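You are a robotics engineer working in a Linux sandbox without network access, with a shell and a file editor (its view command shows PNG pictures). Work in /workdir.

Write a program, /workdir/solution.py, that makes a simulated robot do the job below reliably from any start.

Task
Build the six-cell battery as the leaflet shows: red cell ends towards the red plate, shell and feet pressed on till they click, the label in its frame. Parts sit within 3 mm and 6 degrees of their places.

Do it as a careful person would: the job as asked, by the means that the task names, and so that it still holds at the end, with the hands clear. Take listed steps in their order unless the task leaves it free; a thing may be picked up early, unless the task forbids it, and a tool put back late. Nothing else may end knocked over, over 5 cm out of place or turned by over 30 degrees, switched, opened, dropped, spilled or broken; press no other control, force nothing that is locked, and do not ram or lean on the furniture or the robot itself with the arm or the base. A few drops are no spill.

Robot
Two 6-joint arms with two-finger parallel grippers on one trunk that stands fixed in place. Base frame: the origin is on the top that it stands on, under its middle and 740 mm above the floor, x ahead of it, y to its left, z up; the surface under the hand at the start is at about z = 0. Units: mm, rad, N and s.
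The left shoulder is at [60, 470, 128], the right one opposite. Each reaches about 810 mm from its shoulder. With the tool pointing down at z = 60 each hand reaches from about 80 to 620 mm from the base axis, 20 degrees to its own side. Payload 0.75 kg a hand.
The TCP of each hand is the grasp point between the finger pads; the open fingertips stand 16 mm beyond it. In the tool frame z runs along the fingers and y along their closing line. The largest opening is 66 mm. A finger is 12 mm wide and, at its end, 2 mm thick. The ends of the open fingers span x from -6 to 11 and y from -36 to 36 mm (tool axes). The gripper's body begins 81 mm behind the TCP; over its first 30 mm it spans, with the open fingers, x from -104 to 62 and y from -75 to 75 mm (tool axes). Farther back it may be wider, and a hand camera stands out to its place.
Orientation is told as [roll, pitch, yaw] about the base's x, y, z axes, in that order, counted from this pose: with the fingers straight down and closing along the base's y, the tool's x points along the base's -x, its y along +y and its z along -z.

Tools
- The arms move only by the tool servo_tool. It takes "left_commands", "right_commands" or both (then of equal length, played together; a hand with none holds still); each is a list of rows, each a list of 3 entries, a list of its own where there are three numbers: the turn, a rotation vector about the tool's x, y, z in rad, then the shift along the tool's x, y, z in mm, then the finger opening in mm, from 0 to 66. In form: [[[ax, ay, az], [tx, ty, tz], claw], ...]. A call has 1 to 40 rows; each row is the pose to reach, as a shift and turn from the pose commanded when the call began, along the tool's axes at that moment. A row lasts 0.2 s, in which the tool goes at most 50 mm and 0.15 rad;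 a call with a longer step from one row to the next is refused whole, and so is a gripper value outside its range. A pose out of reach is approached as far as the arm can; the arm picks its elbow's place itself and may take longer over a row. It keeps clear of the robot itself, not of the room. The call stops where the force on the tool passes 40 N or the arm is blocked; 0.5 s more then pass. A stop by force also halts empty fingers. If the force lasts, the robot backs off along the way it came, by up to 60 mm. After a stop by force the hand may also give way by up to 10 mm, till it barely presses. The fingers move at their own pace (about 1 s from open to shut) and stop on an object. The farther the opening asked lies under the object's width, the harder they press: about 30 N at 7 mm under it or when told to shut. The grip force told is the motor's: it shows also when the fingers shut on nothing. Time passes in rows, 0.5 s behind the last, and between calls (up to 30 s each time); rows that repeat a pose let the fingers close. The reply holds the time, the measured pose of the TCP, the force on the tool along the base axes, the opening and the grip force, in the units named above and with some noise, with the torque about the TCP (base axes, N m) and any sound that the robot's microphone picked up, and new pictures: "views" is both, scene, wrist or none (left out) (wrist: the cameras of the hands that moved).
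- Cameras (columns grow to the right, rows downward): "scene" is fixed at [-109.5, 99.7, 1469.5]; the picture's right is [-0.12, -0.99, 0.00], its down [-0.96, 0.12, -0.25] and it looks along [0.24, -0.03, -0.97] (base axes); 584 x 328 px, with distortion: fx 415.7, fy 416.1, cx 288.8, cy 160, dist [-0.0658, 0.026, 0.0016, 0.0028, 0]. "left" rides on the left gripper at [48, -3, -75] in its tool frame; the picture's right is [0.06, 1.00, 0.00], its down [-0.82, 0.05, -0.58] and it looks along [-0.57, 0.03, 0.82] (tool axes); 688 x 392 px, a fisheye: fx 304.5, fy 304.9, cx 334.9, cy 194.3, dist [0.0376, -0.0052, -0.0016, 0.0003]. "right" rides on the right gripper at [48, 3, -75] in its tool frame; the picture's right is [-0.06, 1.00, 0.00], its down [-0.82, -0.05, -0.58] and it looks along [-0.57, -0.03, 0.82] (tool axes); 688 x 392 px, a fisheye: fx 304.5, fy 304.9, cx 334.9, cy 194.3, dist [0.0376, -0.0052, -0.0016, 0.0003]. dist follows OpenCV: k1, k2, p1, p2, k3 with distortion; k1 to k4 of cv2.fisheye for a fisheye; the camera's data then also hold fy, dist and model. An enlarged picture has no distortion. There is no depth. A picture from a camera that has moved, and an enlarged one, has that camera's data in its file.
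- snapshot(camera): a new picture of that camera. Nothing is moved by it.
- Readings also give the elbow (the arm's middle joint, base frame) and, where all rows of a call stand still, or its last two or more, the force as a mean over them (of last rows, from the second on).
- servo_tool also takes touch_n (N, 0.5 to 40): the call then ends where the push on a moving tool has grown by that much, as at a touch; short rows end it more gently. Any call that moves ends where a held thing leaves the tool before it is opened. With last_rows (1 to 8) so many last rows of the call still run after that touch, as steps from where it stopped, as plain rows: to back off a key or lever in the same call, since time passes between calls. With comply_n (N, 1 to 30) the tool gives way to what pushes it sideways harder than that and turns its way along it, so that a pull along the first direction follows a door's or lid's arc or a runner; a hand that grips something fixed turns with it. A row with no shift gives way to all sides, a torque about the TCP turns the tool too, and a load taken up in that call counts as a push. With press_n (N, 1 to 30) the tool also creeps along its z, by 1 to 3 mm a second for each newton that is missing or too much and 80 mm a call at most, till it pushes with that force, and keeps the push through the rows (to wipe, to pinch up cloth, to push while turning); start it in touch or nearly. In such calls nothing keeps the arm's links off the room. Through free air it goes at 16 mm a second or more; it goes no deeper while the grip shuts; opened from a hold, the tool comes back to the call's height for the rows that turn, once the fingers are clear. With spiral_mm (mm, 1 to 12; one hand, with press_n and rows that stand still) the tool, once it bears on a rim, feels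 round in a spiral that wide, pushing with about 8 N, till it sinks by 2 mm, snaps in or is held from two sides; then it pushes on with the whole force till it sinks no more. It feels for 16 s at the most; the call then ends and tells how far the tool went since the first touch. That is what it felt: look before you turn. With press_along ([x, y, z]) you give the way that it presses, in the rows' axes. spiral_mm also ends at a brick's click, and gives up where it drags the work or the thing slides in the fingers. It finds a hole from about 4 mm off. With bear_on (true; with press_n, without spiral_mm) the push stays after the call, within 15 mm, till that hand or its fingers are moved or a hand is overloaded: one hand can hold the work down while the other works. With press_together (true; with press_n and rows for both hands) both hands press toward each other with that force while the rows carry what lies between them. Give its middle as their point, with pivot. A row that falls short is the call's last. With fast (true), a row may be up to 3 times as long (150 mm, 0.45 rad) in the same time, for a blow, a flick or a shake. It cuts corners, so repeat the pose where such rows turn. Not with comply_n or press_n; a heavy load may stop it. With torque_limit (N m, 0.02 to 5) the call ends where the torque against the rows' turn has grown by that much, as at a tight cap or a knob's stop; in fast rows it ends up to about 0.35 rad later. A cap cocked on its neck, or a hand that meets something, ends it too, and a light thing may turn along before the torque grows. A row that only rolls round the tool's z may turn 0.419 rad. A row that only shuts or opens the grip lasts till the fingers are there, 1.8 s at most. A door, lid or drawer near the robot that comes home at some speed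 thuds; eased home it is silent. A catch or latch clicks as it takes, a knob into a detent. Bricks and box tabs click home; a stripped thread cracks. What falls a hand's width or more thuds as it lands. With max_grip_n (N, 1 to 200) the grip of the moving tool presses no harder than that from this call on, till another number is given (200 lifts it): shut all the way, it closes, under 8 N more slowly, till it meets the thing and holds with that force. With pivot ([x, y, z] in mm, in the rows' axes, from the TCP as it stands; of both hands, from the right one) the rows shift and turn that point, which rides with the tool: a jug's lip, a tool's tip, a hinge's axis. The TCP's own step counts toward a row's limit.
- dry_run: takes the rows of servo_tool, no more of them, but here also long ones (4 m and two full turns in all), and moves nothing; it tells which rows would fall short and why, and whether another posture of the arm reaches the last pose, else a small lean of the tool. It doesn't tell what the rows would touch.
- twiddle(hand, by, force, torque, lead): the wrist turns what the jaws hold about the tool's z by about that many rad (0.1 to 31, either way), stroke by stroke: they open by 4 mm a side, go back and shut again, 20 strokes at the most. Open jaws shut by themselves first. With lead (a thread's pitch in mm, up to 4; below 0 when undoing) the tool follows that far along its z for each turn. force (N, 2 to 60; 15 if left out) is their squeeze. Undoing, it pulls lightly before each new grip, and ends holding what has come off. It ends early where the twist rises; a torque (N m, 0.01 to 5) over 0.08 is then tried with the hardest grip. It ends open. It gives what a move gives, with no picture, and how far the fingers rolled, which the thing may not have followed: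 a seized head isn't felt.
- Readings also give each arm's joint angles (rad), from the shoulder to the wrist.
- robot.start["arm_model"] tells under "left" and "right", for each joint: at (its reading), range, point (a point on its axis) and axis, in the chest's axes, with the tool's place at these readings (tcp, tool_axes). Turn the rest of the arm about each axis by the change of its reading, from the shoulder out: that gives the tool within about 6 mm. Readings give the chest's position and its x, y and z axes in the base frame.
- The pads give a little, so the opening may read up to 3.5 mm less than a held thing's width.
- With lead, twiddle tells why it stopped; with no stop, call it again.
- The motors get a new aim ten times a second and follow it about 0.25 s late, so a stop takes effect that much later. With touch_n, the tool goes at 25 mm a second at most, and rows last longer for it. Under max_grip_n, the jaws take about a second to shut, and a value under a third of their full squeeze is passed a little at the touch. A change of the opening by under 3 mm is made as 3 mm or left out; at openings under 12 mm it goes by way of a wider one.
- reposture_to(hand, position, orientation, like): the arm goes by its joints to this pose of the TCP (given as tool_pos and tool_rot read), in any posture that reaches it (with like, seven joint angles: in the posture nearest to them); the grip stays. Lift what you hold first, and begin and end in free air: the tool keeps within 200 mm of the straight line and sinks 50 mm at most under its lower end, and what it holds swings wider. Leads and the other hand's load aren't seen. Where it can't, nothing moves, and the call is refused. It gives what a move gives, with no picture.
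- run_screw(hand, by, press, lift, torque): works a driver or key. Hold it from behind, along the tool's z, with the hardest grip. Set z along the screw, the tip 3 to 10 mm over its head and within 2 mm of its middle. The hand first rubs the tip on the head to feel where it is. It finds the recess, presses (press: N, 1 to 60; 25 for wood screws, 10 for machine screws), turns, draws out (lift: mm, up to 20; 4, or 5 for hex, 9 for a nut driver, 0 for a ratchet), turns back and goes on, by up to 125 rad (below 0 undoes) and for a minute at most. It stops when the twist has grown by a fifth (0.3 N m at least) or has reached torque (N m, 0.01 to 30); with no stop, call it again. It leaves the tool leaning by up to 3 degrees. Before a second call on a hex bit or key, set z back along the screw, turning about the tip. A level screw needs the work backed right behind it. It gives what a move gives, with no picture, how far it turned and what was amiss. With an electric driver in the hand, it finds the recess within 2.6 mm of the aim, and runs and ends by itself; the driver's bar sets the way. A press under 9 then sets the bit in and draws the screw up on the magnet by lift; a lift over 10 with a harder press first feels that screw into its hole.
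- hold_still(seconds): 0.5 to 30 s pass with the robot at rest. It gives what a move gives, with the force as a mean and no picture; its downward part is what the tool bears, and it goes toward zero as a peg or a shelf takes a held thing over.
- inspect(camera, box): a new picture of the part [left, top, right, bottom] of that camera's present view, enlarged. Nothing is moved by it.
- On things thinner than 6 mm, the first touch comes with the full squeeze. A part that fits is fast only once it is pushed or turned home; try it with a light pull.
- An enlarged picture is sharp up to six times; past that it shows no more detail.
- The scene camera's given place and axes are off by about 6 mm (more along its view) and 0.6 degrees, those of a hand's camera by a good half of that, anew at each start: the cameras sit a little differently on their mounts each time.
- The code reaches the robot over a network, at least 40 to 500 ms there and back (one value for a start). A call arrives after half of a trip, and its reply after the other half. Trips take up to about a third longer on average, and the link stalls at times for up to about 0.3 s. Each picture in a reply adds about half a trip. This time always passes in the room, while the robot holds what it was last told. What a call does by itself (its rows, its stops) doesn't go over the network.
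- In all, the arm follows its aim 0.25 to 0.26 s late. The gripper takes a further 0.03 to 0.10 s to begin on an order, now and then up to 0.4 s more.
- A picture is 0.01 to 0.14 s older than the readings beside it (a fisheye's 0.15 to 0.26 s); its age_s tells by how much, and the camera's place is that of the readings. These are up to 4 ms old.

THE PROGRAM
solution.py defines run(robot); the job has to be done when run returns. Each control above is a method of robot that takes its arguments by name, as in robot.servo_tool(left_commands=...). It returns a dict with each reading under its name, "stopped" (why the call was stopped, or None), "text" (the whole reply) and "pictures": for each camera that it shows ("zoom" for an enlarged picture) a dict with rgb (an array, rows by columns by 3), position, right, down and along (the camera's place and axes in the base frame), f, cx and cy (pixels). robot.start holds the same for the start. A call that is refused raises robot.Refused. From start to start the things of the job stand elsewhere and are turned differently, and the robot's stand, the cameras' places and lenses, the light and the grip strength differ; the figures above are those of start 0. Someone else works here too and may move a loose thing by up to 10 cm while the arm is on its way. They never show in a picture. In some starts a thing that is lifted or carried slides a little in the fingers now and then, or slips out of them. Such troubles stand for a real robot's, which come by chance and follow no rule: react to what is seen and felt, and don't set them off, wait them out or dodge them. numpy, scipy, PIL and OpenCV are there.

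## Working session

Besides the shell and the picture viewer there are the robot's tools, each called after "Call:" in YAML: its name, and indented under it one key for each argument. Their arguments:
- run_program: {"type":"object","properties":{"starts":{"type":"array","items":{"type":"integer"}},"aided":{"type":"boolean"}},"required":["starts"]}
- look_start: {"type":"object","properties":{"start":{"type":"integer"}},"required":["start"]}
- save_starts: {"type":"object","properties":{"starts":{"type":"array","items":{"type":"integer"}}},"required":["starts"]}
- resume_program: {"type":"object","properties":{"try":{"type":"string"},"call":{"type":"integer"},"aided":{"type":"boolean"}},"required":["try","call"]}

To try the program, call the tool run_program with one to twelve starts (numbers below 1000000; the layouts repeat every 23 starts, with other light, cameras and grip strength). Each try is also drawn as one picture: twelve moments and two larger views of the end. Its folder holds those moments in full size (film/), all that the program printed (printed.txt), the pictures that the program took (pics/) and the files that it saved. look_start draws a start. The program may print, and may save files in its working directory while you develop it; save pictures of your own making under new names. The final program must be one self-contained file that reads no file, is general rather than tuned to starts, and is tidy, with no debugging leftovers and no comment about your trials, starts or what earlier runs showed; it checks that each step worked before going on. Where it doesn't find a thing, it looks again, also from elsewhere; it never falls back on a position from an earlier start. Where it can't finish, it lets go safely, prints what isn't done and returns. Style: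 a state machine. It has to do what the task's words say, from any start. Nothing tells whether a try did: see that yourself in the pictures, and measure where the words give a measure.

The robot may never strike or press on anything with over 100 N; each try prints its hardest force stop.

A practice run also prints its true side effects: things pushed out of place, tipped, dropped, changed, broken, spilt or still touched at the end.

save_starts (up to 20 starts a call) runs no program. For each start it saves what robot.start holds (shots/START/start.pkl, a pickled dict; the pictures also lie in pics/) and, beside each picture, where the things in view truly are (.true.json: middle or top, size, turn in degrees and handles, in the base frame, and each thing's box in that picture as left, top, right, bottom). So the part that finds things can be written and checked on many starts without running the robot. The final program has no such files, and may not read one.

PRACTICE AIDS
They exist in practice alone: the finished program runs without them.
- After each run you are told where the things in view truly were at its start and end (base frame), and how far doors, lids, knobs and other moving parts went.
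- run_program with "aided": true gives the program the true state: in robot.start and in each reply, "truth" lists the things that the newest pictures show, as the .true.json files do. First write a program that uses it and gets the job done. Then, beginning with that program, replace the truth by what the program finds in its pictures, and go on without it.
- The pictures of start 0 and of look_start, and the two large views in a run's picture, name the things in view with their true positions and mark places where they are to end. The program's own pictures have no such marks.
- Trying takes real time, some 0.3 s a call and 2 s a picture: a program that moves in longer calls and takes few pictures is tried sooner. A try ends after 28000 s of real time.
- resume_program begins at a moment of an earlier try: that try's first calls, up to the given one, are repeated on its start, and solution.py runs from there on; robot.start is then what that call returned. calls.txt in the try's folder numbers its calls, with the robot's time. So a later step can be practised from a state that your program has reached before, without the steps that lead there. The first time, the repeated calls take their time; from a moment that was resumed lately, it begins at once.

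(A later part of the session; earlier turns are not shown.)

```bash
cd /workdir; cat dev/src/35_parts.py dev/src/40_bench.py
```

```text
# --------------------------------------------------------------------------- the parts
# Each part's frame lies in its middle, with x along it and z up as it sits in the battery.

def block_shape(half, details):
    """A box; details(y) gives the edges and spots of the face at y, and details(None) those of the top."""
    half = np.array(half, float)
    faces = {key: details(key) for key in (half[1], -half[1], None)}

    def shape(eye):
        sight = unit(eye * (0, 1, 1) + 1e-6)
        shown = [faces[np.sign(eye[1]) * half[1]]] if abs(sight[1]) > 0.2 else []
        shown += [faces[None]] if sight[2] > 0.2 or not shown else []
        spots = [(name, points, weight / len(shown)) for _, marks in shown for name, points, weight in marks]
        aside = np.array([0, sight[2], -sight[1]]) * (np.abs(sight[:0:-1]) @ half[1:] + 3)
        beside = [way * aside + (share * half[0], 0, 0) for way in (1, -1) for share in (-0.9, 0, 0.9)]
        spots.append((spots[0][0], np.vstack([grid((-half[0] - 6, half[0] + 6), (0,), (0,)), beside]), -0.7))
        return np.vstack([box_edges(eye, half)] + [edges for edges, _ in shown]), spots
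    return shape


def plate_shape(colour):
    along = (-18, -14, -10, -6, 6, 10, 14, 18)

    def details(y):
        if y is None:
            return np.vstack([segment((x, -2, 9), (x, 2, 9)) for x in (-3, 3)]), [(colour, grid(along, (0,), (9,)), 1.0)]
        edges = [panel(-16.3, 16.3, y, -5, 5)] + [segment((x, y, 5), (x, y, 9)) for x in (-3, 3)]
        return np.vstack(edges), [(colour, np.vstack([grid(along, (y,), (7,)), grid((-18.4, 18.4), (y,), (-4, 2))]), 1.0)]
    return block_shape((20.5, 2, 9), details)


def connector_details(y):
    bounds, between = grid((-13.5, 0, 13.5), (-0.6, 0.6), (0,)).sum(1), (-17, -11.2, -6.7, -2.2, 2.2, 6.7, 11.2, 17)
    if y is None:
        return np.vstack([segment((x, -3, 9), (x, 3, 9)) for x in bounds]), [('yellow', grid(between, (0,), (9,)), 1.0)]
    return np.vstack([segment((x, y, -1), (x, y, 9)) for x in bounds]), [('yellow', grid(between, (y,), (-5, 5)), 1.0)]


def board_details(y):
    chips = [(-7, 7, -5.5, 3.5)] + [(way * left, way * right, low, high) for way in (1, -1) for left, right, low, high in
                                    ((47, 57, -7, 7), (34, 40, 2, 8), (17, 27, -6.5, 0.5))]
    if y is None:
        edges = [segment((x, side * 0.8, high), (x, side * 2.9, high)) for side in (1, -1) for *ends, _, high in chips for x in ends]
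        return np.vstack(edges), [('green', grid(np.linspace(-58, 58, 12), (0,), (9,)), 1.0)]
    edges = [panel(left, right, np.sign(y) * 2.9, low, high) for left, right, low, high in chips]
    bare = np.vstack([grid((-31, -23, -12, 0, 12, 23, 31), (y,), (7.5,)), grid((-44, -31, -12, 12, 31, 44), (y,), (0,))])
    return np.vstack(edges), [('green', bare, 1.0)]


def cell_shape(eye):
    edges = [flanks(eye, -31, 26, 9), ring(eye, 25, 9), ring(eye, -32.3, 8.8, -1), ring(eye, 32, 8.8, 1)]
    sight = unit(eye * (0, 1, 1) + 1e-6)
    aside = np.cross((1, 0, 0), sight)

    def band(xs, across):
        return np.array([(x, 0, 0) + a * aside + np.sqrt(max(81 - a * a, 0)) * sight for x in xs for a in across])
    outside = np.vstack([band((-24, -8, 8), (-13, 13)), [(-42, 0, 0)]])
    return np.vstack(edges), [('teal', band(np.linspace(-28, 20, 7), (-6.5, 0, 6.5)), 0.6),
                              ('red', band((28.5,), (-5, 0, 5)), 0.4), ('teal', outside, -0.5)]


def foot_shape(eye):
    swap = [2, 0, 1]
    back = [1, 2, 0, 4, 5, 3]
    rings = [ring(eye[swap], *circle) for circle in ((4, 6.8, 1), (2.7, 8, 1), (-4, 8, -1))]
    edges = np.vstack(rings + [flanks(eye[swap], -4, 2.7, 8)])[:, back]
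    sight = unit(eye)
    aside = unit(np.cross(sight, (0.1, 0.2, 1)))
    circle = np.array([np.cos(a) * aside + np.sin(a) * np.cross(sight, aside) for a in np.arange(10) * np.pi / 5])
    return edges, [('dark', np.vstack([3.5 * circle, 6 * aside, -6 * aside]), 1.0), ('dark', 13 * circle, -1.0)]


def shell_shape(eye):
    lines = [rectangle(48.2, 21.1, 7.5), rectangle(49.35, 22.25, 7.5)]
    inside = grid(np.linspace(-105, 105, 9), (-25.5, -10, 10, 25.5), (7.5,))
    outside = np.vstack([grid(np.linspace(-100, 100, 6), (-42, 42), (0,)), grid((-125, 125), (-15, 15), (0,))])
    return np.vstack([box_edges(eye, (111.9, 28.9, 7.4))] + lines), [('grey', inside, 1.0), ('grey', outside, -0.4)]


def label_shape(eye):
    margin = np.vstack([grid((-42, 42), (-14, 0, 14), (0,)), grid(np.linspace(-30, 30, 5), (-17,), (0,))])
    dispenser = np.vstack([grid((0, 20, 40), (-45, -27, 27, 45), (0,)), grid((55, 75), (-30, 0, 30), (0,))])
    return rectangle(45, 19, 0), [('white', margin, 1.0), ('white', dispenser, -0.7), ('blue', dispenser, -0.7)]


def leaflet_shape(eye):
    return polygon(apply(LEAFLET_SHEET, [(0, -210, -148), (0, 210, -148), (0, 210, 148), (0, -210, 148)])), []


UPRIGHT = ((0, 0, 0),)
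EITHER_WAY = UPRIGHT + ((0, 0, 2),)
UP_OR_FLAT = UPRIGHT + ((1, 0, 0), (-1, 0, 0))
LEAFLET_SHEET = pose(axes=rotation((0, 0.46, 0))) @ pose((0, 0, 148))


class Kind:
    """A sort of part."""

    def __init__(self, name, half, shape, colour, gaps, sure, rests=UP_OR_FLAT, spins=2, tips=2.5, shifts=(0, 8, -8),
                 squash=2.5, entry=14.0, release=1.5, play=2.0, force=24.0):
        self.name, self.half, self.shape = name, np.array(half, float), shape
        self.colour, self.gaps = colour, gaps  # the colour that gives it away, and the width of gaps in that colour
        self.sure = sure  # the least score of a close picture that does show it
        self.rests = [rotation(np.pi / 2 * np.array(rest)) for rest in rests]  # the ways it may lie
        self.spins = [flat_pose(0, 0, 0, 2 * np.pi * k / spins) for k in range(spins)]  # turns that leave it the same
        self.tips, self.shifts = tips, shifts  # the fingertips take it at this height, at one of these places along it
        self.squash = squash  # held properly, it reads at most this much thinner than it is
        self.entry, self.release = entry, release  # it is lined up, and let go, this far over its seat
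        self.play = play  # held up by less than this, it has entered its seat
        self.force = force  # the most that it is pressed with

    def height(self, axes):
        """How high its middle is when it lies like that on the bench."""
        return self.half[2] if self is CELL else np.abs(axes[2]) @ self.half

    def corners(self, frame):
        return apply(frame, grid((-1, 1), (-1, 1), (-1, 1)) * self.half)


BLACK_PLATE = Kind('black plate', (20.5, 2, 9), plate_shape('dark'), 'dark', 11, 0.8)
WHITE_PLATE = Kind('white plate', (20.5, 2, 9), plate_shape('cream'), 'cream', 12, 0.7)
RED_PLATE = Kind('red plate', (20.5, 2, 9), plate_shape('red'), 'red', 12, 0.8)
BOARD = Kind('board', (60, 3, 9), block_shape((60, 0.8, 9), board_details), 'green', 15, 0.65,
             shifts=(0, 14, -14, 25, -25), squash=5.0)
CONNECTOR = Kind('connector', (20, 3, 9), block_shape((20, 3, 9), connector_details), 'yellow', 4, 0.8, play=5.0, force=32.0)
CELL = Kind('cell', (32.5, 9, 9), cell_shape, 'teal', 4, 0.88, EITHER_WAY, spins=1, tips=-3.0, shifts=(0, 7, -7, 14, -14),
            squash=2.0, entry=24.0, release=6.5, play=2.5)
SHELL = Kind('upper shell', (112, 29, 7.5), shell_shape, 'grey', 1, 0.8, UPRIGHT, tips=0.5, shifts=(0, 12, -12, 26, -26, 40, -40),
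             squash=4.0, entry=15.0, release=1.0, play=4.0, force=36.0)
FOOT = Kind('foot', (8, 8, 4), foot_shape, 'dark', 4, 0.95, UPRIGHT, spins=12, tips=-2.0, shifts=(0,),
            squash=5.5, entry=7.5, release=0.0, play=3.5, force=36.0)
LABEL = Kind('label', (45, 19, 0.1), label_shape, 'white', 1, 0.8, EITHER_WAY)
PLATES = (BLACK_PLATE, WHITE_PLATE, RED_PLATE)


def patches(view, kind, height):
    """Poses on a level plane where patches of a kind's colour suggest it; a patch that is too short may be either end."""
    mask = (view.colour(kind.colour) > 0.45).astype(np.uint8)
    scale = view.focal[0] / (view.height + 30 - height)
    if kind in (SHELL, LABEL):
        mask = cv2.morphologyEx(mask, cv2.MORPH_CLOSE, disc(5 * scale))
        mask = cv2.morphologyEx(mask, cv2.MORPH_OPEN, disc(kind.half[1] * scale))
    count, labels = cv2.connectedComponents(cv2.dilate(mask, disc(kind.gaps * scale)))
    stride = 1 + len(rows) // 40000
    rows, columns = rows[::stride], columns[::stride]
    points = view.on_plane(np.c_[columns, rows], height)
    shown = view.sees(points) & (np.abs(points[:, :2] - (300, 0)) < (420, 760)).all(1)
    points, numbers = points[shown, :2].astype(np.float32), labels[rows, columns][shown]
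    for number in np.flatnonzero(np.bincount(numbers, minlength=count) >= 8):
        middle, sides, angle = cv2.minAreaRect(points[numbers == number])
        lacking = 2 * kind.half[0] - max(sides)
        if -32 < lacking < kind.half[0] and min(sides) < 2 * kind.half[1:].max() + 32:
            patch = flat_pose(*middle, height, np.radians(angle) + (sides[1] > sides[0]) * np.pi / 2)
            for shift in (lacking / 2, -lacking / 2) if abs(lacking) > 22 else (0,):
                yield patch @ pose((shift, 0, 0))


def disc(size):
    size = 2 * int(size / 2) + 1
    return cv2.getStructuringElement(cv2.MORPH_ELLIPSE, (size, size))


def spread_of(kind, shift):
    """How far a part's pose may be from a guess that is good to about that shift."""
    turn = shift / max(kind.half[0], 15)
    return shift, shift, shift, 0.003 if kind is CELL else min(0.02 * shift, shift / kind.half[1]), turn, turn


def locate(view, kind, guess):
    """The best fit for a part that should be near a guess."""
    support = guess[2, 3] - kind.height(guess[:3, :3])
    fits = find(view, kind, lambda place: np.linalg.norm((place - guess[:3, 3])[:2]) < 25 + kind.half[0] / 2,
                support if support > 10 else 3.0)
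    return max(fits + [Fit(kind.shape, [view], guess, spread_of(kind, 3.0)).run()], key=lambda fit: fit.score)


def find(view, kind, wanted=lambda place: True, support=3.0):
    """Fits for the things of that kind which one picture shows."""
    found = []
    for patch in patches(view, kind, support + kind.half[2]):
        if wanted(patch[:3, 3]):
            size = max(kind.half[0], 15)
            spread = (3.5, 2.5 + size / 50, 2.5, 0.03, 2.5 / size, 3.5 / size)
            guesses = [pose((*patch[:2, 3], support + kind.height(rest)), patch[:3, :3] @ rest) for rest in kind.rests]
            found.append(max((Fit(kind.shape, [view], guess, spread, patch[:3, :3]).run(480, 2) for guess in guesses),
                             key=lambda fit: fit.score))
    return found
# --------------------------------------------------------------------------- what stands on the bench

DISPENSER_TOP = 75.0
SHELL_TOP = 31.0
CARRY = 72.0


class Part:
    def __init__(self, kind, frame, score):
        self.kind, self.pose, self.score, self.seat = kind, frame, score, None
        self.failures = []  # the arms that have failed to take it

    @property
    def place(self):
        return self.pose[:3, 3]

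    @property
    def toppled(self):
        return abs(self.pose[2, 2]) < 0.55

    def box(self):
        return Box(self.pose, self.kind.half, 1.0)


class Seat:
    """A part's place in the battery, in the jig's frame."""

    def __init__(self, step, kind, x, y, z, yaw=0.0):
        self.step, self.kind, self.pose = step, kind, flat_pose(x, y, z, yaw)
        self.part, self.tries = None, 0


def leaflet_seats():
    """The seats in the leaflet's order."""
    plates = zip((BLACK_PLATE, WHITE_PLATE, WHITE_PLATE, RED_PLATE), (-105, -35, 35, 105))
    return ([Seat(2, kind, x, -4.0, 19, np.pi / 2) for kind, x in plates]
            + [Seat(3, BOARD, -30, 22.25, 19), Seat(3, CONNECTOR, 70, 22.25, 19)]
            + [Seat(4, CELL, bay, lane, 19) for bay in BAYS[::-1] for lane in LANES[::-1]]
            + [Seat(5, SHELL, 0, 0.45, SHELL_TOP - 7.5)]
            + [Seat(6, FOOT, x, 0.45, SHELL_TOP + 4) for x in (-90, 90)]
            + [Seat(7, LABEL, 0, 0.45, SHELL_TOP)])


class Box:
    """Something to keep away from by a margin."""

    def __init__(self, frame, half, margin):
        self.place, self.inverse, self.half, self.margin = frame[:3, 3], inverse(frame), np.array(half, float), margin

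    def clearance(self, points):
        outside = np.abs(apply(self.inverse, points)) - self.half
        return np.linalg.norm(np.maximum(outside, 0), axis=-1) + np.minimum(outside.max(-1), 0) - self.margin


FINGER_SKIN = np.array([(x, y, TIP[2] - up) for up in (0, 3, 6, 10, 15, 22, 30, 38, 45, 52, 60, 75)
                        for x in np.linspace(-2 - 0.36 * up, 8 + 0.19 * up, 4) for y in (0.1 * up, 1.5 + 0.46 * up)])
HAND_SKIN = np.vstack([grid((-40, -6, 28), np.linspace(-78, 78, 9), (-75, -105)), grid((38, 62), (-22, 0, 22), (-72, -100)),
                       grid((-120, -90, -60), (-25, 0, 25), (-94, -145)), grid((-35, 35), (-35, 35), (-160, -200, -235))])


def hand_points(tool, width):
    """Points on the skin of the hand; those of the fingers come first."""
    finger = FINGER_SKIN + (0, width / 2, 0)
    return apply(tool, np.vstack([finger, finger * (1, -1, 1), HAND_SKIN]))


def hand_boxes(tool):
    """The fingers, the rail, the cameras and the wrist of a hand."""
    return [Box(tool @ pose(middle), half, 5) for middle, half in (((0, 0, -30), (20, 30, 46)), ((-6, 0, -90), (34, 78, 15)),
                                                                   ((-29, 0, -110), (91, 25, 38)), ((0, 0, -190), (35, 35, 45)))]


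class Bench:
    """The parts, the seats and all that the hands must keep clear of."""

    CELLS = grid(np.arange(-100, 760, 5), np.arange(-700, 700, 5), (0,)).reshape(172, 280, 3)

    def __init__(self):
        self.jig, self.parts, self.seats = None, [], leaflet_seats()
        self.walls, self.snags = [], []
        self.bare, self.top = np.zeros(self.CELLS.shape[:2], np.float32), None
        self.fixtures = {'trunk': Box(pose(), (0, 0, 600), 42), 'flange': Box(pose(), (48, 48, 16), 3)}

    def note_arm(self, arm):
        foot = pose(arm.chain.shoulder * (1, 1, 0))
        self.fixtures[arm.side + ' plate'] = Box(foot, (92, 92, 20), 5)
        self.fixtures[arm.side + ' base'] = Box(foot, (0, 0, 135), 100)

    def goal(self, seat):
        return self.jig @ seat.pose

    def loose(self, kind):
        return [part for part in self.parts if part.kind is kind and part.seat is None]

    def open_seats(self, kind):
        return [seat for seat in self.seats if seat.kind is kind and seat.part is None]

    def is_fitted(self, kind, place):
        return any(part.seat and part.kind is kind and np.linalg.norm((part.place - place)[:2]) < 9 for part in self.parts)

    def in_jig(self, place):
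        return (np.abs(apply(inverse(self.jig), place)[:2]) < (128, 45)).all()

    def may_lie(self, place):
        """Whether a part could lie loose there."""
        return self.top.clearance(place) < 0 and all(box.clearance(place) + box.margin > 3 for box in self.fixtures.values())

    def boxes(self, ignore=(), jig=True):
        boxes = list(self.fixtures.values()) + self.walls + self.snags + [part.box() for part in self.parts if part not in ignore]
        if jig and self.jig is not None:
            boxes += [Box(self.jig, (112, 29, 22), 1), Box(self.jig, (126, 43, 14), 1)]
        return boxes

    def clearance(self, tool, width, boxes, load=None):
        """The least room that the hand, and the points of its load, have at that pose."""
        points = hand_points(tool, width)
        room = min(points[:, 2].min() + 2, points[2 * len(FINGER_SKIN):, 2].min() - 12)
        points = points if load is None else np.vstack([points, apply(tool, load)])
        near = [box for box in boxes if box.clearance(tool[:3, 3]) < 260]
        return min([room] + [box.clearance(points).min() for box in near])

    def note_bare(self, view):
        """Marks where the picture shows the bare bench."""
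        blue = view.sample('blue', view.project(self.CELLS), 0) * view.sees(self.CELLS)
        self.bare = np.maximum(self.bare, blue * (np.linalg.norm(self.CELLS - view.pose[:3, 3], axis=2) < 1.8 * view.height))

    def is_bare(self, points):
        return lookup(self.bare, ((points - self.CELLS[0, 0]) / 5)[..., 1::-1]) > 0.5

    def find_edges(self):
        """The bench's top is the box round the largest bare patch; the room's walls are behind it and on its right."""
        mask = cv2.morphologyEx((self.bare > 0.5).astype(np.uint8), cv2.MORPH_OPEN, disc(3))
        labels = cv2.connectedComponents(mask)[1]
        if not labels.any():
            raise Trouble('the bench is not seen')
        points = self.CELLS[labels == 1 + np.bincount(labels.ravel())[1:].argmax()]
        self.top = Box(pose((points.max(0) + points.min(0)) / 2), np.ptp(points, axis=0) / 2 + 100 * UP, 0)
        self.walls = [Box(pose((points[:, 0].max() + 110, 0, 0)), (100, 900, 900), 0),
                      Box(pose((0, points[:, 1].min() - 150, 0)), (900, 100, 900), 0)]

    def find_leaflet(self, views):
        """The leaflet hides a long strip of the bench, with bare bench before it and at its ends."""
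        hidden = grid((10, 50, 90), np.linspace(-200, 200, 21), (0,))
        bare = np.vstack([grid((-12,), np.linspace(-200, 200, 21), (0,)), grid((10, 30, 50, 70, 90), (-225, 225), (0,))])
        frames = np.array([flat_pose(x, y, 0, yaw) for x, y, yaw in grid(range(350, 650, 10), range(-460, 470, 10), (-0.2, 0, 0.2))])
        share = [self.is_bare(carried(frames, points)).mean(1) for points in (bare, hidden)]
        guess = frames[np.argmax(share[0] - 2 * share[1])]
        fit = Fit(leaflet_shape, views, guess, (6, 10, 2, 0.003, 0.03, 0.04)).run(600)
        if fit.lines > 0.3:
            self.fixtures['leaflet'] = Box(fit.pose @ LEAFLET_SHEET @ pose((5, 0, 0)), (5, 210, 149), 8)
            self.fixtures['stand'] = Box(fit.pose @ pose((100, 0, 0)), (95, 210, 16), 3)
        return fit

    def note_dispenser(self, label):
        level = flat_pose(*label[:2, 3], 0, yaw_of(label))
        self.fixtures['dispenser'] = Box(level @ pose((36, 0, 0)), (54, 58, DISPENSER_TOP), 4)
        self.fixtures['peel bar'] = Box(level @ pose((-18, 0, 0)), (5, 50, DISPENSER_TOP), 1.5)
        self.fixtures['overhang'] = Box(level @ pose((-30, 0, 0)), (15, 19, DISPENSER_TOP + 1), 6)

    def note_snags(self, places):
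        """Places where something unseen held up the fingertips."""
        self.snags += [Box(pose(place), (0, 0, 0), 3) for place in places]

    def overlapping(self, kind, frame):
        """The loose parts that lie where a part of that kind would at that pose."""
        box = Box(frame, kind.half, 3)
        return [part for part in self.parts if part.seat is None and (part.kind is LABEL) == (kind is LABEL)
                and min(part.box().clearance(frame[:3, 3]) - 2, box.clearance(part.place)) < 0]

    def note(self, kind, fit):
        """Takes in a sighting: a new part, or a better pose for a known one."""
        others = self.overlapping(kind, fit.pose)
        if not any(part.score >= fit.score + 0.25 * (part.kind is not kind) for part in others):
            self.forget([part for part in others if fit.score > part.score + 0.25 * (part.kind is not kind)])
            self.parts.append(Part(kind, fit.pose, fit.score))

    def forget(self, parts):
        self.parts = [part for part in self.parts if part not in parts]
```

```bash
cd /workdir; cat dev/src/45_plans.py dev/src/10_geometry.py; cat dev/exp/debug.py; cat dev/rep.py
```

```text
# --------------------------------------------------------------------------- choosing an arm and a hold

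LEANS = (0.0, 0.15, -0.15, 0.3, -0.3, 0.42, -0.42, 0.55, -0.55)
RELAY = 9.0  # the cost of standing a part on the bench and taking it anew

# A plan: the arm; the turn from the part's pose to its pose in the shut fingers, and the tool's pose in that;
# and the pose to bring it to, or None if it has to go by way of the bench.
Plan = namedtuple('Plan', 'cost arm turn hold goal')


def holding(along, tips, yaw=0.0, lean=0.0):
    """The tool's pose in the frame of a part that it holds from above."""
    return tool_pose((along, 0, tips + 4 * abs(np.sin(lean))), yaw, lean) @ pose(-TIP)


def thickness(kind, hold):
    return 2 * kind.half[np.abs(hold[:3, 1]).argmax()]


def handing_place(kind):
    """How far from a part's middle each of two hands holds it."""
    return min(kind.half[0] - 9, 14)


def holds(part):
    """The ways to take a part, each with its cost and whether it also serves to put the part in."""
    kind = part.kind
    if part.toppled:
        upright = pose(axes=rotation((np.sign(part.pose[2, 1]) * -np.pi / 2, 0, 0)))
        return [(upright @ holding(way * handing_place(kind), 1.0 - kind.half[1], yaw, lean), 10 * abs(lean), True)
                for way in (1, -1) for yaw in (0, np.pi) for lean in LEANS[:7]]
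    ways = [(holding(along, kind.tips, yaw, lean), abs(along) / 7 + 10 * abs(lean), abs(lean) < 0.5)
            for along in kind.shifts for yaw in ((0, np.pi) if kind is CELL else (0,)) for lean in LEANS]
    if kind is CELL:
        ways += [(pose(axes=rotation((roll, 0, 0))) @ hold, cost + 2.5, serves) for hold, cost, serves in ways for roll in (0.2, -0.2)]
    if kind in PLATES + (CONNECTOR,):
        ways += [(holding(0, -2.0, np.pi / 2, lean), 3 + 10 * abs(lean), False) for lean in LEANS]
    if kind is CONNECTOR:
        ways += [(holding(0, 3.5, np.pi / 2, lean), 6 + 10 * abs(lean), True) for lean in LEANS[:5]]
    return ways


def turns(part):
    """The turns by which the fingers may come at a part, each with its cost; a roll tips any but a cell a little."""
    kind = part.kind
    rolls = {CELL: (0.2, 0.4), SHELL: (0.06,), FOOT: ()}.get(kind, () if part.toppled else (0.13,))
    rolls = [(0, 0)] + [(way * roll, 8 * roll if kind is CELL else 6) for roll in rolls for way in (1, -1)]
    return [(spin @ pose(axes=rotation((roll, 0, 0))), cost) for roll, cost in rolls
            for spin in kind.spins[:1 if part.toppled else None]]


def meetings(arm, hold):
    """The pose in which an arm holds out a toppled part, its top turned to the other arm."""
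    frames = [pose((290, 0, 130), rotation((arm.sign * np.pi / 4, 0, 0)) @ rotation((0, 0, yaw))) for yaw in (0, np.pi)]
    return [frame for frame in frames if (frame @ hold)[2, 2] < 0]


def cheapest(options):
    return min(options, key=lambda option: option[0], default=(np.inf, None))


class Planner:
    """Plans for bringing a part to a seat."""

    def __init__(self, bench, arms, part, seat):
        self.bench, self.arms, self.part, self.seat = bench, arms, part, seat
        self.round_seat = bench.boxes([part] + [other for other in bench.parts if other.kind is CELL or not other.seat], jig=False)
        ways = [(arm, hold, cost, *(self.putting(arm, hold) if serves else (np.inf, None)))
                for arm in arms for hold, cost, serves in holds(part)]
        self.least = min(cost + put for _, _, cost, put, _ in ways)
        if self.least == np.inf:
            raise Trouble('the seat of the %s is out of reach' % part.kind.name)
        self.options = [Plan(cost + put - self.least, arm, None, hold, goal) if part.toppled or put < self.least + RELAY
                        else Plan(cost + RELAY, arm, None, hold, None) for arm, hold, cost, put, goal in ways]

    def putting(self, arm, hold):
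        """The cost of putting the part in with that hold, and its pose then."""
        kind = self.part.kind
        goals = meetings(arm, hold) if self.part.toppled else [self.bench.goal(self.seat) @ spin for spin in kind.spins]
        return cheapest((arm.cost(goal @ pose(kind.release * UP) @ hold, thickness(kind, hold) + 5, self.round_seat), goal)
                        for goal in goals)

    def best(self, frame, arms):
        """The cheapest plan if the part lies at that pose."""
        boxes, best = self.bench.boxes([self.part]), Plan(np.inf, None, None, None, None)
        for option in sorted(self.options, key=lambda option: option.cost):
            for turn, cost in turns(self.part) if option.arm in arms else ():
                if option.cost + cost < best.cost:
                    cost += 5 * self.part.failures.count(option.arm)
                    cost += option.arm.cost(frame @ turn @ option.hold, thickness(self.part.kind, option.hold) + 8, boxes)
                    best = cheapest([best, option._replace(cost=option.cost + cost, turn=turn)])
        return best

    def resting_place(self, arm, hold):
        """A bare spot on which that arm can stand the part, and from which it gets to its seat most easily."""
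        half, bench = self.part.kind.half, self.bench
        boxes, side = bench.boxes([self.part]), np.sign(bench.goal(self.seat)[1, 3])
        ground = grid(np.linspace(-1, 1, 9) * (half[0] + 10), np.linspace(-1, 1, 5) * (half[1] + 14), (-half[2],))
        frames = np.array([flat_pose(x, y, half[2], yaw) for x, y, yaw in
                           grid(range(110, 450, 15), range(-300, 310, 15), np.arange(8) * np.pi / 4)])
        frames = frames[np.linalg.norm(carried(frames @ hold, np.array([[0, 0, -WRIST_TO_TCP]]))[:, 0] - arm.chain.shoulder, axis=1) < REACH - 14]
        frames = frames[bench.is_bare(carried(frames, ground)).all(1)]
        room = np.min([box.clearance(carried(frames, ground + 10 * UP)).min(1) for box in boxes], 0)
        order = np.argsort(np.abs(frames[:, 1, 3] - side * 25) / 15 - np.minimum(room, 25) / 6)
        best = (np.inf, None)
        for rank, frame in enumerate(frames[order][room[order] > 0][:500]):
            cost = arm.cost(frame @ hold, thickness(self.part.kind, hold) + 14, boxes)
            if cost < best[0]:
                best = cheapest([best, (cost + self.best(frame, self.arms).cost, frame)])
            if best[0] < 2 + rank / 40:
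                break
        return best[1]
"""Builds the six-cell battery with two soft arms and their hand cameras."""
import copy
from collections import namedtuple

import cv2
import numpy as np
from scipy.spatial import ConvexHull
from scipy.spatial.transform import Rotation

# --------------------------------------------------------------------------- geometry
# Poses are 4 x 4 matrices; lengths are in mm and angles in rad.

DOWN = np.diag([-1.0, 1.0, -1.0])
UP = np.array([0.0, 0.0, 1.0])


def rotation(vector):
    return cv2.Rodrigues(np.asarray(vector, float))[0]


def rotation_vector(matrix):
    return Rotation.from_matrix(matrix).as_rotvec()


def pose(place=(0, 0, 0), axes=None):
    result = np.eye(4)
    result[:3, 3] = place
    if axes is not None:
        result[:3, :3] = axes
    return result


def flat_pose(x, y, z, yaw):
    return pose((x, y, z), rotation((0, 0, yaw)))


def tool_pose(place, yaw=0.0, pitch=0.0, roll=0.0):
    """The hand pointing down, leant by roll and pitch and then turned by yaw."""
    return pose(place, Rotation.from_euler('xyz', (roll, pitch, yaw)).as_matrix() @ DOWN)


def inverse(frame):
    return pose(-frame[:3, :3].T @ frame[:3, 3], frame[:3, :3].T)


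def apply(frame, points):
    return np.asarray(points, float) @ frame[:3, :3].T + frame[:3, 3]


def nudge(six):
    """The pose of a shift (first three numbers) and a rotation vector (last three)."""
    return pose(six[:3], rotation(six[3:]))


def shifted(frame, shift):
    return pose(frame[:3, 3] + shift, frame[:3, :3])


def turned(frame, vector):
    """That pose, turned about its own origin by a rotation vector along the base's axes."""
    return pose(frame[:3, 3], rotation(vector) @ frame[:3, :3])


def yaw_of(frame):
    return np.arctan2(frame[1, 0], frame[0, 0])


def wrap(angle):
    return (angle + np.pi) % (2 * np.pi) - np.pi


def unit(vector):
    vector = np.asarray(vector, float)
    return vector / np.maximum(np.linalg.norm(vector, axis=-1, keepdims=True), 1e-12)


def orthonormal(matrix):
    left, _, right = np.linalg.svd(matrix)
    return left @ right


def ramp(value, width):
    return np.clip(value / width, 0, 1)


def grid(xs, ys, zs):
    return np.stack(np.meshgrid(xs, ys, zs, indexing='ij'), -1).reshape(-1, 3).astype(float)


def least_squares(residuals, start, steps=6, delta=1e-4):
    """Gauss-Newton; residuals(x) gives the robust residuals first and the priors second."""
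    x = np.array(start, float)
    for step in range(steps):
        data, prior = residuals(x)
        value = np.r_[data, prior]
        slope = np.array([(np.concatenate(residuals(x + delta * e)) - value) / delta for e in np.eye(len(x))]).T
        width = max(1.0, 30.0 / 3 ** step)
        weight = np.r_[1 / np.sqrt(1 + (data / width) ** 2), np.ones(len(prior))]
        x -= np.linalg.lstsq(slope * weight[:, None], value * weight, rcond=None)[0]
    return x
import pickle as _pickle, sys as _sys, time as _time, zlib as _zlib, base64 as _b64, io as _io, traceback as _tb
np.set_printoptions(precision=1, suppress=True, linewidth=200)
class D: calls = 0; t = 0; views = 0; job = None; truth = []; stop_at = None; state = ''; troubles = 0; said = set(); only = None
def log(*a):
    import re
    with open('log.txt', 'a') as f: print(re.sub(r'(?<=\S) +', ' ', ' '.join(map(str, a))).replace('[ ', '['), file=f)
def six(T): return np.r_[T[:3, 3], np.degrees(rotation_vector(T[:3, :3]))]
class Spy:
    def __init__(s, robot): s.r = robot; s.start = robot.start; s.Refused = robot.Refused
    def __getattr__(s, name):
        def call(**k):
            D.calls += 1
            r = getattr(s.r, name)(**k); D.t = r.get('t', D.t)
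            if r.get('truth'): D.truth = r['truth']
            extra = [l for l in r['text'].split('\n') if not l.startswith(('t:', 'left_', 'right_', 'chest')) and 'picture' not in l and 'truth' not in l and 'joints allow' not in l and l.strip() not in ('', 'taken')]
            extra = [l for l in extra if not l.startswith(('stops so far', 'hardest press')) or l not in D.said]; D.said.update(extra)
            if extra and name != 'inspect': log('      #%d %s: %s' % (D.calls, name, ' | '.join(extra)[:260]))
            return r
        return call
def keep(view, tag):
    d = {k: v for k, v in view.__dict__.items() if k not in ('arm', 'maps', 'lens')}
    d.update(side=view.arm.side, tag=tag, t=D.t, rgb=cv2.imencode('.jpg', view.rgb, [cv2.IMWRITE_JPEG_QUALITY, 97, cv2.IMWRITE_JPEG_SAMPLING_FACTOR, cv2.IMWRITE_JPEG_SAMPLING_FACTOR_444])[1], truth=D.truth, jig=D.job.calibration.jig if D.job else None)
    with open('views.pkl', 'ab') as f: _pickle.dump(d, f)
def wrap_method(cls, name, after):
    old = getattr(cls, name)
    def new(self, *a, **k):
        r = old(self, *a, **k); after(self, r, *a, **k); return r
    setattr(cls, name, new)
def _view(self, v, *a):
    v.id = D.views; D.views += 1; keep(v, D.state)
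wrap_method(Arm, 'view', _view)
KIND_OF = {id(k.shape): k for k in (BLACK_PLATE, WHITE_PLATE, RED_PLATE, BOARD, CONNECTOR, CELL, SHELL, FOOT, LABEL)}
def truth_of(kind, place):
    word = {'upper shell': 'upper', 'board': 'protection'}.get(kind.name, kind.name.split()[0])
    T = [t for t in D.truth if word in t['name']]
    return min(T, key=lambda t: np.linalg.norm(place - t['centre'])) if T else None
def note_fit(fit, caller):
    kind = KIND_OF.get(id(fit.shape))
    if kind is None and fit.views and caller in ('measure_hold', 'measure_end', 'smooth_label'):
        log('    flap %s v%d %.2f (%.2f %.2f)' % (caller, fit.views[0].id, fit.score, fit.lines, fit.colours), six(inverse(fit.guess) @ fit.pose))
    if kind is None or not fit.views: return log('    fit', caller, 'no view') if kind else None
    hand = np.allclose(fit.views[0].tool, np.eye(4))
    with open('fits.pkl', 'ab') as f: _pickle.dump(dict(kind=kind.name, ids=[v.id for v in fit.views], pose=fit.pose, guess=fit.guess, hand=hand, caller=caller, score=fit.score, spread=fit.spread), f)
    t = None if hand else truth_of(kind, fit.pose[:3, 3])
    log('    fit %s v%s %.2f (%.2f %.2f)' % (caller, [v.id for v in fit.views], fit.score, fit.lines, fit.colours), 'moved', six(inverse(fit.guess) @ fit.pose),
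        *(['each', ['%.2f' % rating(fit.shape, v, fit.pose) for v in fit.views]] if len(fit.views) > 1 else []),
        *(['vs truth', fit.pose[:3, 3] - t['centre'], 'tilt', t['tilt']] if t else []))
_run = Fit.run
def run_fit(self, *a, **k):
    _run(self, *a, **k); caller = _sys._getframe(1).f_code.co_name
    if caller == '<genexpr>' and _sys._getframe(2).f_code.co_name in ('measure_hold', 'measure_load'): caller = _sys._getframe(2).f_code.co_name
    if caller not in ('find', '<genexpr>', 'locate', '<listcomp>'): note_fit(self, caller)
    return self
Fit.run = run_fit
_locate = locate
def locate(*a, **k):
    fit = _locate(*a, **k); note_fit(fit, 'locate'); return fit
wrap_method(Arm, 'settle', lambda s, r, T, *a, **k: log('    settle', s.side[0], six(pose((s.pose - T)[:3, 3], s.pose[:3, :3] @ T[:3, :3].T)), '#%d' % D.calls))
wrap_method(Arm, 'descend', lambda s, r, T, *a, **k: log('    descend', (s.pose - T)[:3, 3], 'F', s.force, '#%d' % D.calls))
wrap_method(Arm, 'push', lambda s, r, T, F, *a, **k: log('    push %.0f' % F, (s.pose - T)[:3, 3], 'F', s.force, '#%d' % D.calls))
wrap_method(Arm, 'grip', lambda s, r, w: log('    grip', s.side[0], round(w, 1), '->', s.width) if w < 66 else None)
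def _plan(s, p, *a):
    log('    plan %s %.1f at' % (p.arm.side, p.cost), s.part.place, 'hold', apply(p.hold, TIP), 'lean %.2f roll %.2f' % (np.arccos(min(1, abs(p.hold[2, 2]))), np.arccos(min(1, p.turn[2, 2]))), 'relay' if p.goal is None else '')
wrap_method(Job, 'plan', _plan)
class _P(_pickle.Pickler):
    def persistent_id(s, o):
        if isinstance(o, Spy): return 'robot'
        if isinstance(o, Kind): return 'kind:' + o.name
        if isinstance(o, type) and o.__module__ == Job.__module__: return 'class:' + o.__name__
    def reducer_override(s, o):
        if isinstance(o, View):
            d = dict(o.__dict__, maps={}, rgb=np.zeros(o.rgb.shape, np.uint8)); return object.__new__, (View,), d
        return NotImplemented
def checkpoint(job, name):
    f = _io.BytesIO(); _P(f).dump(job)
    with open('ckpt.pkl', 'ab') as g: _pickle.dump((D.calls, name, D.views, _zlib.compress(f.getvalue())), g)
def restore(robot, blob):
    class U(_pickle.Unpickler):
        def persistent_load(s, i):
            return robot if i == 'robot' else globals()[i[6:]] if i.startswith('class') else next(k for k in KIND_OF.values() if k.name == i[5:])
    return U(_io.BytesIO(_zlib.decompress(blob))).load()
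STATES = [n for n in 'find_jig survey refine choose search fetch relay hand_over insert check press take_label bring_label lay_label smooth_label recover accept finish'.split() if hasattr(Job, n)]
def _state(name):
    old = getattr(Job, name)
    def new(self):
        D.state = name
        if name not in ('choose', 'accept'):
            log('#%d t%.0f cpu%.0f %s %s' % (D.calls, D.t, _time.process_time(), name, '' if self.seat is None else '%s %s' % (self.seat.kind.name, self.seat.pose[:2, 3])))
        checkpoint(self, name)
        if D.stop_at and D.stop_at(self, name): raise SystemExit
        try: r = old(self)
        except Exception as e:
            log('  !!', repr(e), '<-', ' '.join(f.name for f in _tb.extract_tb(e.__traceback__) if f.name != 'new')); raise
        if name in ('find_jig', 'refine'):
            c = self.calibration; m = c.residuals(c.values)[0] * 0.4
            log('    jig', c.jig[:3, 3], np.degrees(yaw_of(c.jig)).round(2), 'views', [len(c.sightings[a]) for a in self.arms], 'fingers', [len(c.tips[a]) for a in self.arms], 'med %.2f rms %.2f' % (np.median(abs(m)), m.std()))
        if name in ('survey', 'search'):
            log('    parts', ', '.join('%s %.2f (%d %d)%s' % (p.kind.name, p.score, *p.place[:2], ' T' * bool(p.toppled)) for p in self.bench.parts if p.seat is None), '| leaflet', 'leaflet' in self.bench.fixtures)
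        return r
    new.__name__ = name
    setattr(Job, name, new)
for _n in STATES: _state(_n)
RESUME = None
def begin(robot):
    robot = Spy(robot)
    if RESUME is None:
        D.job = Job(robot); return D.job, D.job.find_jig
    D.calls, name, D.views, blob = _pickle.loads(_b64.b64decode(RESUME))
    D.job = restore(robot, blob); return D.job, getattr(D.job, name)
def run(robot):
    job, state = begin(robot)
    job.run(state)
    print('calls', D.calls, 't', D.t, 'cpu %.0f' % _time.process_time())
# rep.py RUNPREFIX: short report of each run
from dv import *
import re,os
for d in sorted(glob.glob('/workdir/runs/%s*'%sys.argv[1])):
    if not os.path.exists(d+'/log.txt'): continue
    L=open(d+'/log.txt').read().split('\n'); state=''; print('==',os.path.basename(d),[l for l in L if l.startswith('#')][-1][:40])
    states=[l.split()[3] for l in L if l.startswith('#')]
    print('  ',{s:states.count(s) for s in ('search','relay','hand_over','recover') if s in states}, [l.strip()[4:] for l in L if l.startswith('    jig')][-1:])
    tries=0
    for i,l in enumerate(L):
        if l.startswith('#'):
            if tries>1: print('   retries',tries,state)
            state=re.sub(r't\d+ cpu\d+ ','',l); tries=0
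        if 'insert' in state and 'settle' in l: tries+=1
        if l.startswith('  !!'): print('  ',i+1,state,l.strip()[11:110])
        elif re.search(r'heard: (?!snap)|stops so far|hardest',l): print('  ',i+1,state,l.strip()[:130])
        m=re.match(r'    fit (locate|check|fetch) v\S+( \S+\])? (\S+) ',l)
    F=fits(os.path.basename(d)); low={}
    for f in F:
        k=KINDS_BY_NAME[f['kind']]; key=(f['caller'],f['kind']); low[key]=min(low.get(key,9),f['score']-k.sure)
    print('   low:',', '.join('%s %s %.2f'%(c,k,v) for (c,k),v in low.items() if v<{'locate':.08,'check':-.05,'measure_load':-.1}.get(c,0)))
    print('   label:',[l.split('(')[0].split()[-1]+l[l.index('['):] for l in L if 'flap smooth' in l], 'lays',sum('measure_end' in l for l in L))
    # truth of the inner parts when last seen, against the lower shell
    last={}
    for v in records(d+'/views.pkl'):
        for t in v['truth'] or []: last[t['name'],t.get('id',t.get('body')),round(t['centre'][0]/12) if 'cell' in t['name'] else 0,round(t['centre'][1]/45) ]=t if False else (v['id'],t)
    T=[t for i,t in last.values() if t['name']=='lower shell']
    if T:
        c=np.array(max((x for x in last.values() if x[1]['name']=='lower shell'),key=lambda x:x[0])[1]['centre'])*(1,1,0); out=[]
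        for s in leaflet_seats():
            g=apply(flat_pose(*c,-np.pi/2),s.pose[:3,3]); w={'upper shell':'upper','board':'protection'}.get(s.kind.name,s.kind.name.split()[0])
            C=[(i,t) for i,t in last.values() if w in t['name'] and 'feeder' not in t['name'] and np.linalg.norm((t['centre']-g)[:2])<9]
            if not C: out.append(s.kind.name+' unseen'); continue
            t=max(C,key=lambda x:x[0])[1]; e=t['centre']-g-(0,0,{'upper shell':2.5,'foot':1,'label':1}.get(s.kind.name,0)); yaw=(t['yaw']+90+180)%360-180 if s.kind is CELL else (t['yaw']+45)%90-45
            if np.linalg.norm(e)>1.9 or (s.kind is not FOOT and abs(yaw)>2) or (t['tilt']>2 and s.kind is not CELL): out.append('%s%d %s yaw %.0f tilt %d'%(s.kind.name,s.pose[0,3],e.round(1),yaw,t['tilt']))
        print('   off:',out)
```

```bash
cd /workdir; grep -n "take_label" runs/027_start21/log.txt | head; tail -n 62 runs/027_start21/log.txt | cut -c1-170; cat dev/sv.py; cat dev/dv.py
```

```text
377:#815 t1650 cpu80 take_label label [0. 0.5]
380:    fit take_label v[128] 1.25 (0.76 1.00) moved [-1.5 -0.1 0.5 -0.2 -0.6 -0.1] vs truth [-4.8 -4.1 1.1] tilt 0
    push 8 [-0.1 -0.2 1.1] F [-0.4 -2.2 10.3] #762
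    push 12 [-0.2 -0.2 1. ] F [1.1 3.1 17. ] #763
    push 16 [-0.4 -0.2 0.8] F [3.2 7.4 22.2] #764
      #765 servo_tool: heard: snap
    push 20 [-0.2 0.5 0. ] F [4. 10.8 27.4] #765
#766 t1566 cpu78 fetch foot [90. 0.5]
    plan right 0.0 at [260.7 -451.8 7.5] hold [0. 0. -2.] lean 0.00 roll 0.00 
    fit locate v[122] 1.17 (0.68 1.00) moved [-0.6 -0.2 2.1 0.2 4.5 0.1] vs truth [-5.5 -2.7 -0.5] tilt 0
    plan right 0.0 at [261.5 -451.7 9.5] hold [0. 0. -2.] lean 0.00 roll 0.00 
    fit fetch v[122, 123] 0.91 (0.43 1.00) moved [0.3 0.5 2.5 0.1 -2.5 0. ] each ['0.88', '0.98'] vs truth [-5.8 -3.2 2. ] tilt 0
    grip r 25.0 -> 24.7
    settle r [-0.2 -0.6 -0.2 0. -0.1 0. ] #774
    settle r [-0.4 -0.8 -0.2 -0. 0.2 0.1] #776
    grip r 0 -> 11.9
#778 t1590 cpu79 insert foot [90. 0.5]
    fit measure_load v[124] 1.12 (0.63 1.00) moved [0.3 0.2 -1.5 -0. -2. -0. ]
    fit measure_load v[124] 1.15 (0.66 1.00) moved [0.6 0.1 -2.3 -0. -2.3 -0. ]
    settle r [-0.6 -0. -0.1 0. 0.1 0. ] #788
    descend [0.7 1.2 1.8] F [-1.3 -2.1 14.4] #794
    grip r 20.5 -> 20.5
#796 t1619 cpu79 check foot [90. 0.5]
    fit check v[125, 126] 1.06 (0.61 0.93) moved [0.7 0. 2.9 -0.1 0. 0. ] each ['1.07', '1.08'] vs truth [-5. -3. 0.9] tilt 0
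#801 t1626 cpu80 press foot [90. 0.5]
    grip r 0 -> 0.0
    settle r [-0.3 -0.3 0.6 -0.4 0.1 -0.1] #805
    descend [0.1 0.1 1.9] F [-6.8 -9. 13.3] #812
    push 8 [-0. -0.2 1.8] F [0. -0.1 13.7] #813
      #814 servo_tool: heard: snap
    push 12 [-0.5 -0.7 0.6] F [4. 3.7 14.8] #814
#815 t1650 cpu80 take_label label [0. 0.5]
    fit locate v[127] 1.26 (0.77 0.98) moved [0.2 0.6 -0.2 0.7 0.6 -0. ] vs truth [-3.3 -4.1 0.6] tilt 0
    grip r 32 -> 32.0
    fit take_label v[128] 1.25 (0.76 1.00) moved [-1.5 -0.1 0.5 -0.2 -0.6 -0.1] vs truth [-4.8 -4.1 1.1] tilt 0
    settle r [-0.1 -0.2 -0.1 -0.1 -0. -0. ] #825
    settle r [0.2 -0.4 0.6 0.4 0.2 -0.4] #826
    grip r 0 -> 0.0
#833 t1698 cpu81 bring_label label [0. 0.5]
    fit approach v[130] 0.79 (0.58 0.43) moved [-1.5 -0.6 -0.2 -0. 0. 0.2] vs truth [-3.3 -5.1 -2.7] tilt 0
    flap measure_hold v131 1.25 (0.75 0.99) [0.3 -0.5 1.2 -0.1 -0.5 0.2]
    flap measure_hold v131 1.25 (0.75 0.99) [0.4 -0.5 1.3 -0. -0.7 0.2]
    flap measure_hold v132 1.25 (0.78 0.94) [0.8 -0.3 0.4 -0.3 -0.3 0. ]
    flap measure_hold v132 1.25 (0.78 0.94) [0.8 -0.3 0.5 -0.3 -0.4 0.1]
#843 t1724 cpu82 lay_label label [0. 0.5]
    settle r [0.1 0.1 1. 0.1 -0.4 0.2] #848
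    flap measure_end v133 1.26 (0.76 1.00) [-1.4 -0. 0.1 -0. 0.1 0.1]
    settle r [0.1 -0.1 -1. -0.1 -0.3 0.1] #854
    flap measure_end v134 1.27 (0.77 1.00) [0.6 -0.1 0. -0. -2.1 0.2]
    settle r [-0.3 0.1 0.2 0. 0.1 -0.1] #859
    settle r [0.1 0.2 0.8 0.2 -0.2 0.2] #861
    settle r [0. -0.4 0.5 -0.2 0. -0. ] #862
    flap measure_end v135 1.27 (0.78 1.00) [-2. -2. 0.1 -0.1 1.7 -0.2]
    settle r [0.4 0. 0.1 0.3 -0.2 0.1] #875
    flap measure_end v136 1.27 (0.77 1.00) [-0.4 -0.3 0.1 -0. -1.1 0.1]
    settle r [0.8 0.1 0.8 0. 0. -0.2] #880
    settle r [0.5 -0.2 -0. -0. 0.2 -0.1] #883
    settle r [0.2 0.5 0.4 0.1 -0. 0. ] #885
    flap measure_end v137 1.25 (0.75 1.00) [-0.6 -1. 0.2 -0.2 1.4 0.2]
    grip r 13 -> 13.0
#890 t1793 cpu83 smooth_label label [0. 0.5]
    flap smooth_label v138 0.60 (0.47 0.28) [2.6 -2.1 0. 0. 0. -0.3]
#891 t1793 cpu83 finish label [0. 0.5]
    grip r 21.0 -> 21.0
# sv.py RUN "[view ids]" scale cols [raw]: views with the last fit made on them
from dv import *
I=list(eval(sys.argv[2])); sc=float(sys.argv[3]) if len(sys.argv)>3 else .45; cols=int(sys.argv[4]) if len(sys.argv)>4 else 4
V=load(sys.argv[1],I); F=fits(sys.argv[1]) if len(sys.argv)<6 else []; ims=[]
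for i in I:
    f=[f for f in F if i in f['ids']]; v=V[i]
    ims.append(overlay(v.in_hand() if f[-1]['hand'] else v,KINDS_BY_NAME[f[-1]['kind']].shape,f[-1]['pose'],gamma=.8) if f else v.rgb)
show(ims,cols,sc,['%d %s'%(i,V[i].tag) for i in I])
import sys,glob,pickle; sys.path.insert(0,'/workdir/dev')
from lib import *
np.set_printoptions(precision=2,suppress=True,linewidth=200)
def views(run):
    f=open(glob.glob(f'/workdir/runs/{run}/views.pkl' if '_' in run else f'/workdir/runs/{run}*/views.pkl')[0],'rb'); out=[]
    while True:
        try: d=pickle.load(f)
        except EOFError: break
        v=View.__new__(View); v.cast=np.zeros(2); v.maps={}; v.__dict__.update(d); v.height=max(v.read[2,3],100); v.rgb=cv2.imdecode(d['rgb'],1); out.append(v)
    for side in ('left','right'):
        C=[]
        for v in out:
            if v.side==side and v.tag=='cal':
                P=apply(v.jig,grid((-80,-70,-60,-10,0,10,60,70,80),LANES,(10,))); m=v.sees(P)
                if m.sum()>3: C.append(np.median(lookup(v.smooth(),v.project(P[m])),0))
        if C:
            l=np.log(np.median(C,0)+8)
            for v in out:
                if v.side==side: v.cast=l[[0,2]]-l[1]
    return out
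def show(ims,cols=2,scale=1.0,tags=None,out='/workdir/pics/m.png',gamma=1.0):
    ims=[cv2.resize(np.ascontiguousarray(i),None,fx=scale,fy=scale,interpolation=cv2.INTER_CUBIC if scale>1 else cv2.INTER_AREA) for i in ims]
    ims=[np.dstack([i]*3) if i.ndim==2 else i for i in ims]
    if gamma!=1: ims=[(255*(i/255.)**gamma).astype(np.uint8) for i in ims]
    h=max(i.shape[0] for i in ims); w=max(i.shape[1] for i in ims); rows=(len(ims)+cols-1)//cols
    W=np.zeros((h*rows,w*cols,3),np.uint8)
    for k,i in enumerate(ims):
        i=i.copy()
        if tags: cv2.putText(i,str(tags[k]),(3,14),0,0.5,(255,255,0),1,cv2.LINE_AA)
        W[(k//cols)*h:(k//cols)*h+i.shape[0],(k%cols)*w:(k%cols)*w+i.shape[1]]=i
    cv2.imwrite(out,W[...,::-1])
def ortho(v,frame,xr,yr,res=0.1,grid=5,gamma=1.0):
    """picture of the plane z=0 of frame; x to the right, y up"""
    xs=np.arange(xr[0],xr[1],res); ys=np.arange(yr[1],yr[0],-res)
    X,Y=np.meshgrid(xs,ys); u=v.project(apply(frame,np.dstack([X,Y,0*X]))).astype(np.float32)
    im=cv2.remap(v.rgb,u[...,0],u[...,1],cv2.INTER_CUBIC)
    im=(255*(im/255.)**gamma).astype(np.uint8)
    if grid:
        o=im.copy()
        for x in np.arange(np.ceil(xr[0]/grid)*grid,xr[1],grid):
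            c=int(round((x-xr[0])/res)); cv2.line(o,(c,0),(c,im.shape[0]),(0,255,0),1)
        for y in np.arange(np.ceil(yr[0]/grid)*grid,yr[1],grid):
            c=int(round((yr[1]-y)/res)); cv2.line(o,(0,c),(im.shape[1],c),(0,255,0),1)
        im=cv2.addWeighted(im,.8,o,.2,0)
        g=grid*(2 if grid/res<40 else 1)
        for x in np.arange(np.ceil(xr[0]/g)*g,xr[1],g): cv2.putText(im,'%g'%x,(int((x-xr[0])/res)-8,im.shape[0]-4),0,0.4,(255,255,0),1,cv2.LINE_AA)
        for y in np.arange(np.ceil(yr[0]/g)*g,yr[1],g): cv2.putText(im,'%g'%y,(1,int((yr[1]-y)/res)+4),0,0.4,(255,255,0),1,cv2.LINE_AA)
    return im
def plane(origin,x,y):
    x=np.array(x,float); y=np.array(y,float)
    return pose(origin,np.array([x,y,np.cross(x,y)]).T)
def refit(v):
    """turn a zoom so that the marks fall in place"""
    P=apply(v.jig,MARKS); u=v.project(P); im=v.rgb.astype(np.float32); obs=[]
    for k,(p,q) in enumerate(zip(P,u)):
        r=int(5.5*v.focal[0]/np.linalg.norm(p-v.pose[:3,3]))
        x,y=int(q[0]),int(q[1])
        if min(x,y)<r or max(x,y)>687-r: continue
        w=im[y-r:y+r,x-r:x+r]; s=w[...,0]-w[...,1] if k<6 else w.mean(2)
        s=s-np.median(s); m=s>0.5*np.percentile(s,99.5)
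        n,l,st,c=cv2.connectedComponentsWithStats(m.astype(np.uint8))
        j=1+np.argmin(np.linalg.norm(c[1:]-r,axis=1)+1000*(st[1:,4]<30))
        obs.append((p,c[j]+[x-r,y-r]))
    P=np.array([o[0] for o in obs]); U=np.array([o[1] for o in obs]); T=v.pose
    x=least_squares(lambda x:((v.project(P,T@nudge(x*[.5,.5,.5,.002,.002,.002]))-U).ravel()/0.5,x),np.zeros(6))
    v.pose=T@nudge(x*[.5,.5,.5,.002,.002,.002]); return len(obs),x,(v.project(P)-U).std()
def overlay(v,shape,frame,crop=None,zoom=1,gamma=1.0):
    im=(255*(v.rgb/255.)**gamma).astype(np.uint8); e,sp,_=outline(shape,v,frame); u=v.project(apply(frame,e[:,:3])) if len(e) else np.zeros((0,2)); o=np.zeros(2)
    if crop:
        c=v.project(frame[:3,3]); M=np.array([[zoom,0,crop*zoom-c[0]*zoom],[0,zoom,crop*zoom-c[1]*zoom]]); im=cv2.warpAffine(im,M,(2*crop*zoom,)*2,flags=cv2.INTER_CUBIC); f=lambda u:u*zoom+M[:,2]
    else: f=lambda u:u; im=im.copy()
    for p in f(u): cv2.circle(im,(int(p[0]*8),int(p[1]*8)),10,(0,255,0),-1,cv2.LINE_AA,3)
    for n,P,w in sp:
        for p in f(v.project(apply(frame,P))): cv2.circle(im,(int(p[0]),int(p[1])),1,(255,0,255) if w>0 else (255,255,0),-1)
    return im
class Fake:
    def __init__(s,n): s.start=pickle.load(open(f'/workdir/shots/{n}/start.pkl','rb'))
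KINDS_BY_NAME={k.name:k for k in (CELL,BLACK_PLATE,WHITE_PLATE,RED_PLATE,BOARD,CONNECTOR,FOOT,SHELL,LABEL)}
def records(path):
    f=open(glob.glob(path)[0],'rb')
    while True:
        try: yield pickle.load(f)
        except EOFError: return
def rundir(run): return f'/workdir/runs/{run}' if '_' in run else f'/workdir/runs/{run}*'
def load(run,ids=None):
    out={}
    for d in records(rundir(run)+'/views.pkl'):
        if ids is None or d['id'] in ids:
            v=View.__new__(View); v.maps={}; v.__dict__.update(d); v.rgb=cv2.imdecode(d['rgb'],1); out[d['id']]=v
    return out
def fits(run): return list(records(rundir(run)+'/fits.pkl'))
def six(T): return np.r_[T[:3, 3], np.degrees(rotation_vector(T[:3, :3]))]
def job_at(run,call,name=None):
    import zlib,io,lib
    c=[c for c in records(rundir(run)+'/ckpt.pkl') if c[0]==call and name in (None,c[1])][0]
    class U(pickle.Unpickler):
        def persistent_load(s,i): return None if i=='robot' else getattr(lib,i[6:]) if i.startswith('class') else KINDS_BY_NAME[i[5:]]
    return U(io.BytesIO(zlib.decompress(c[3]))).load()
```

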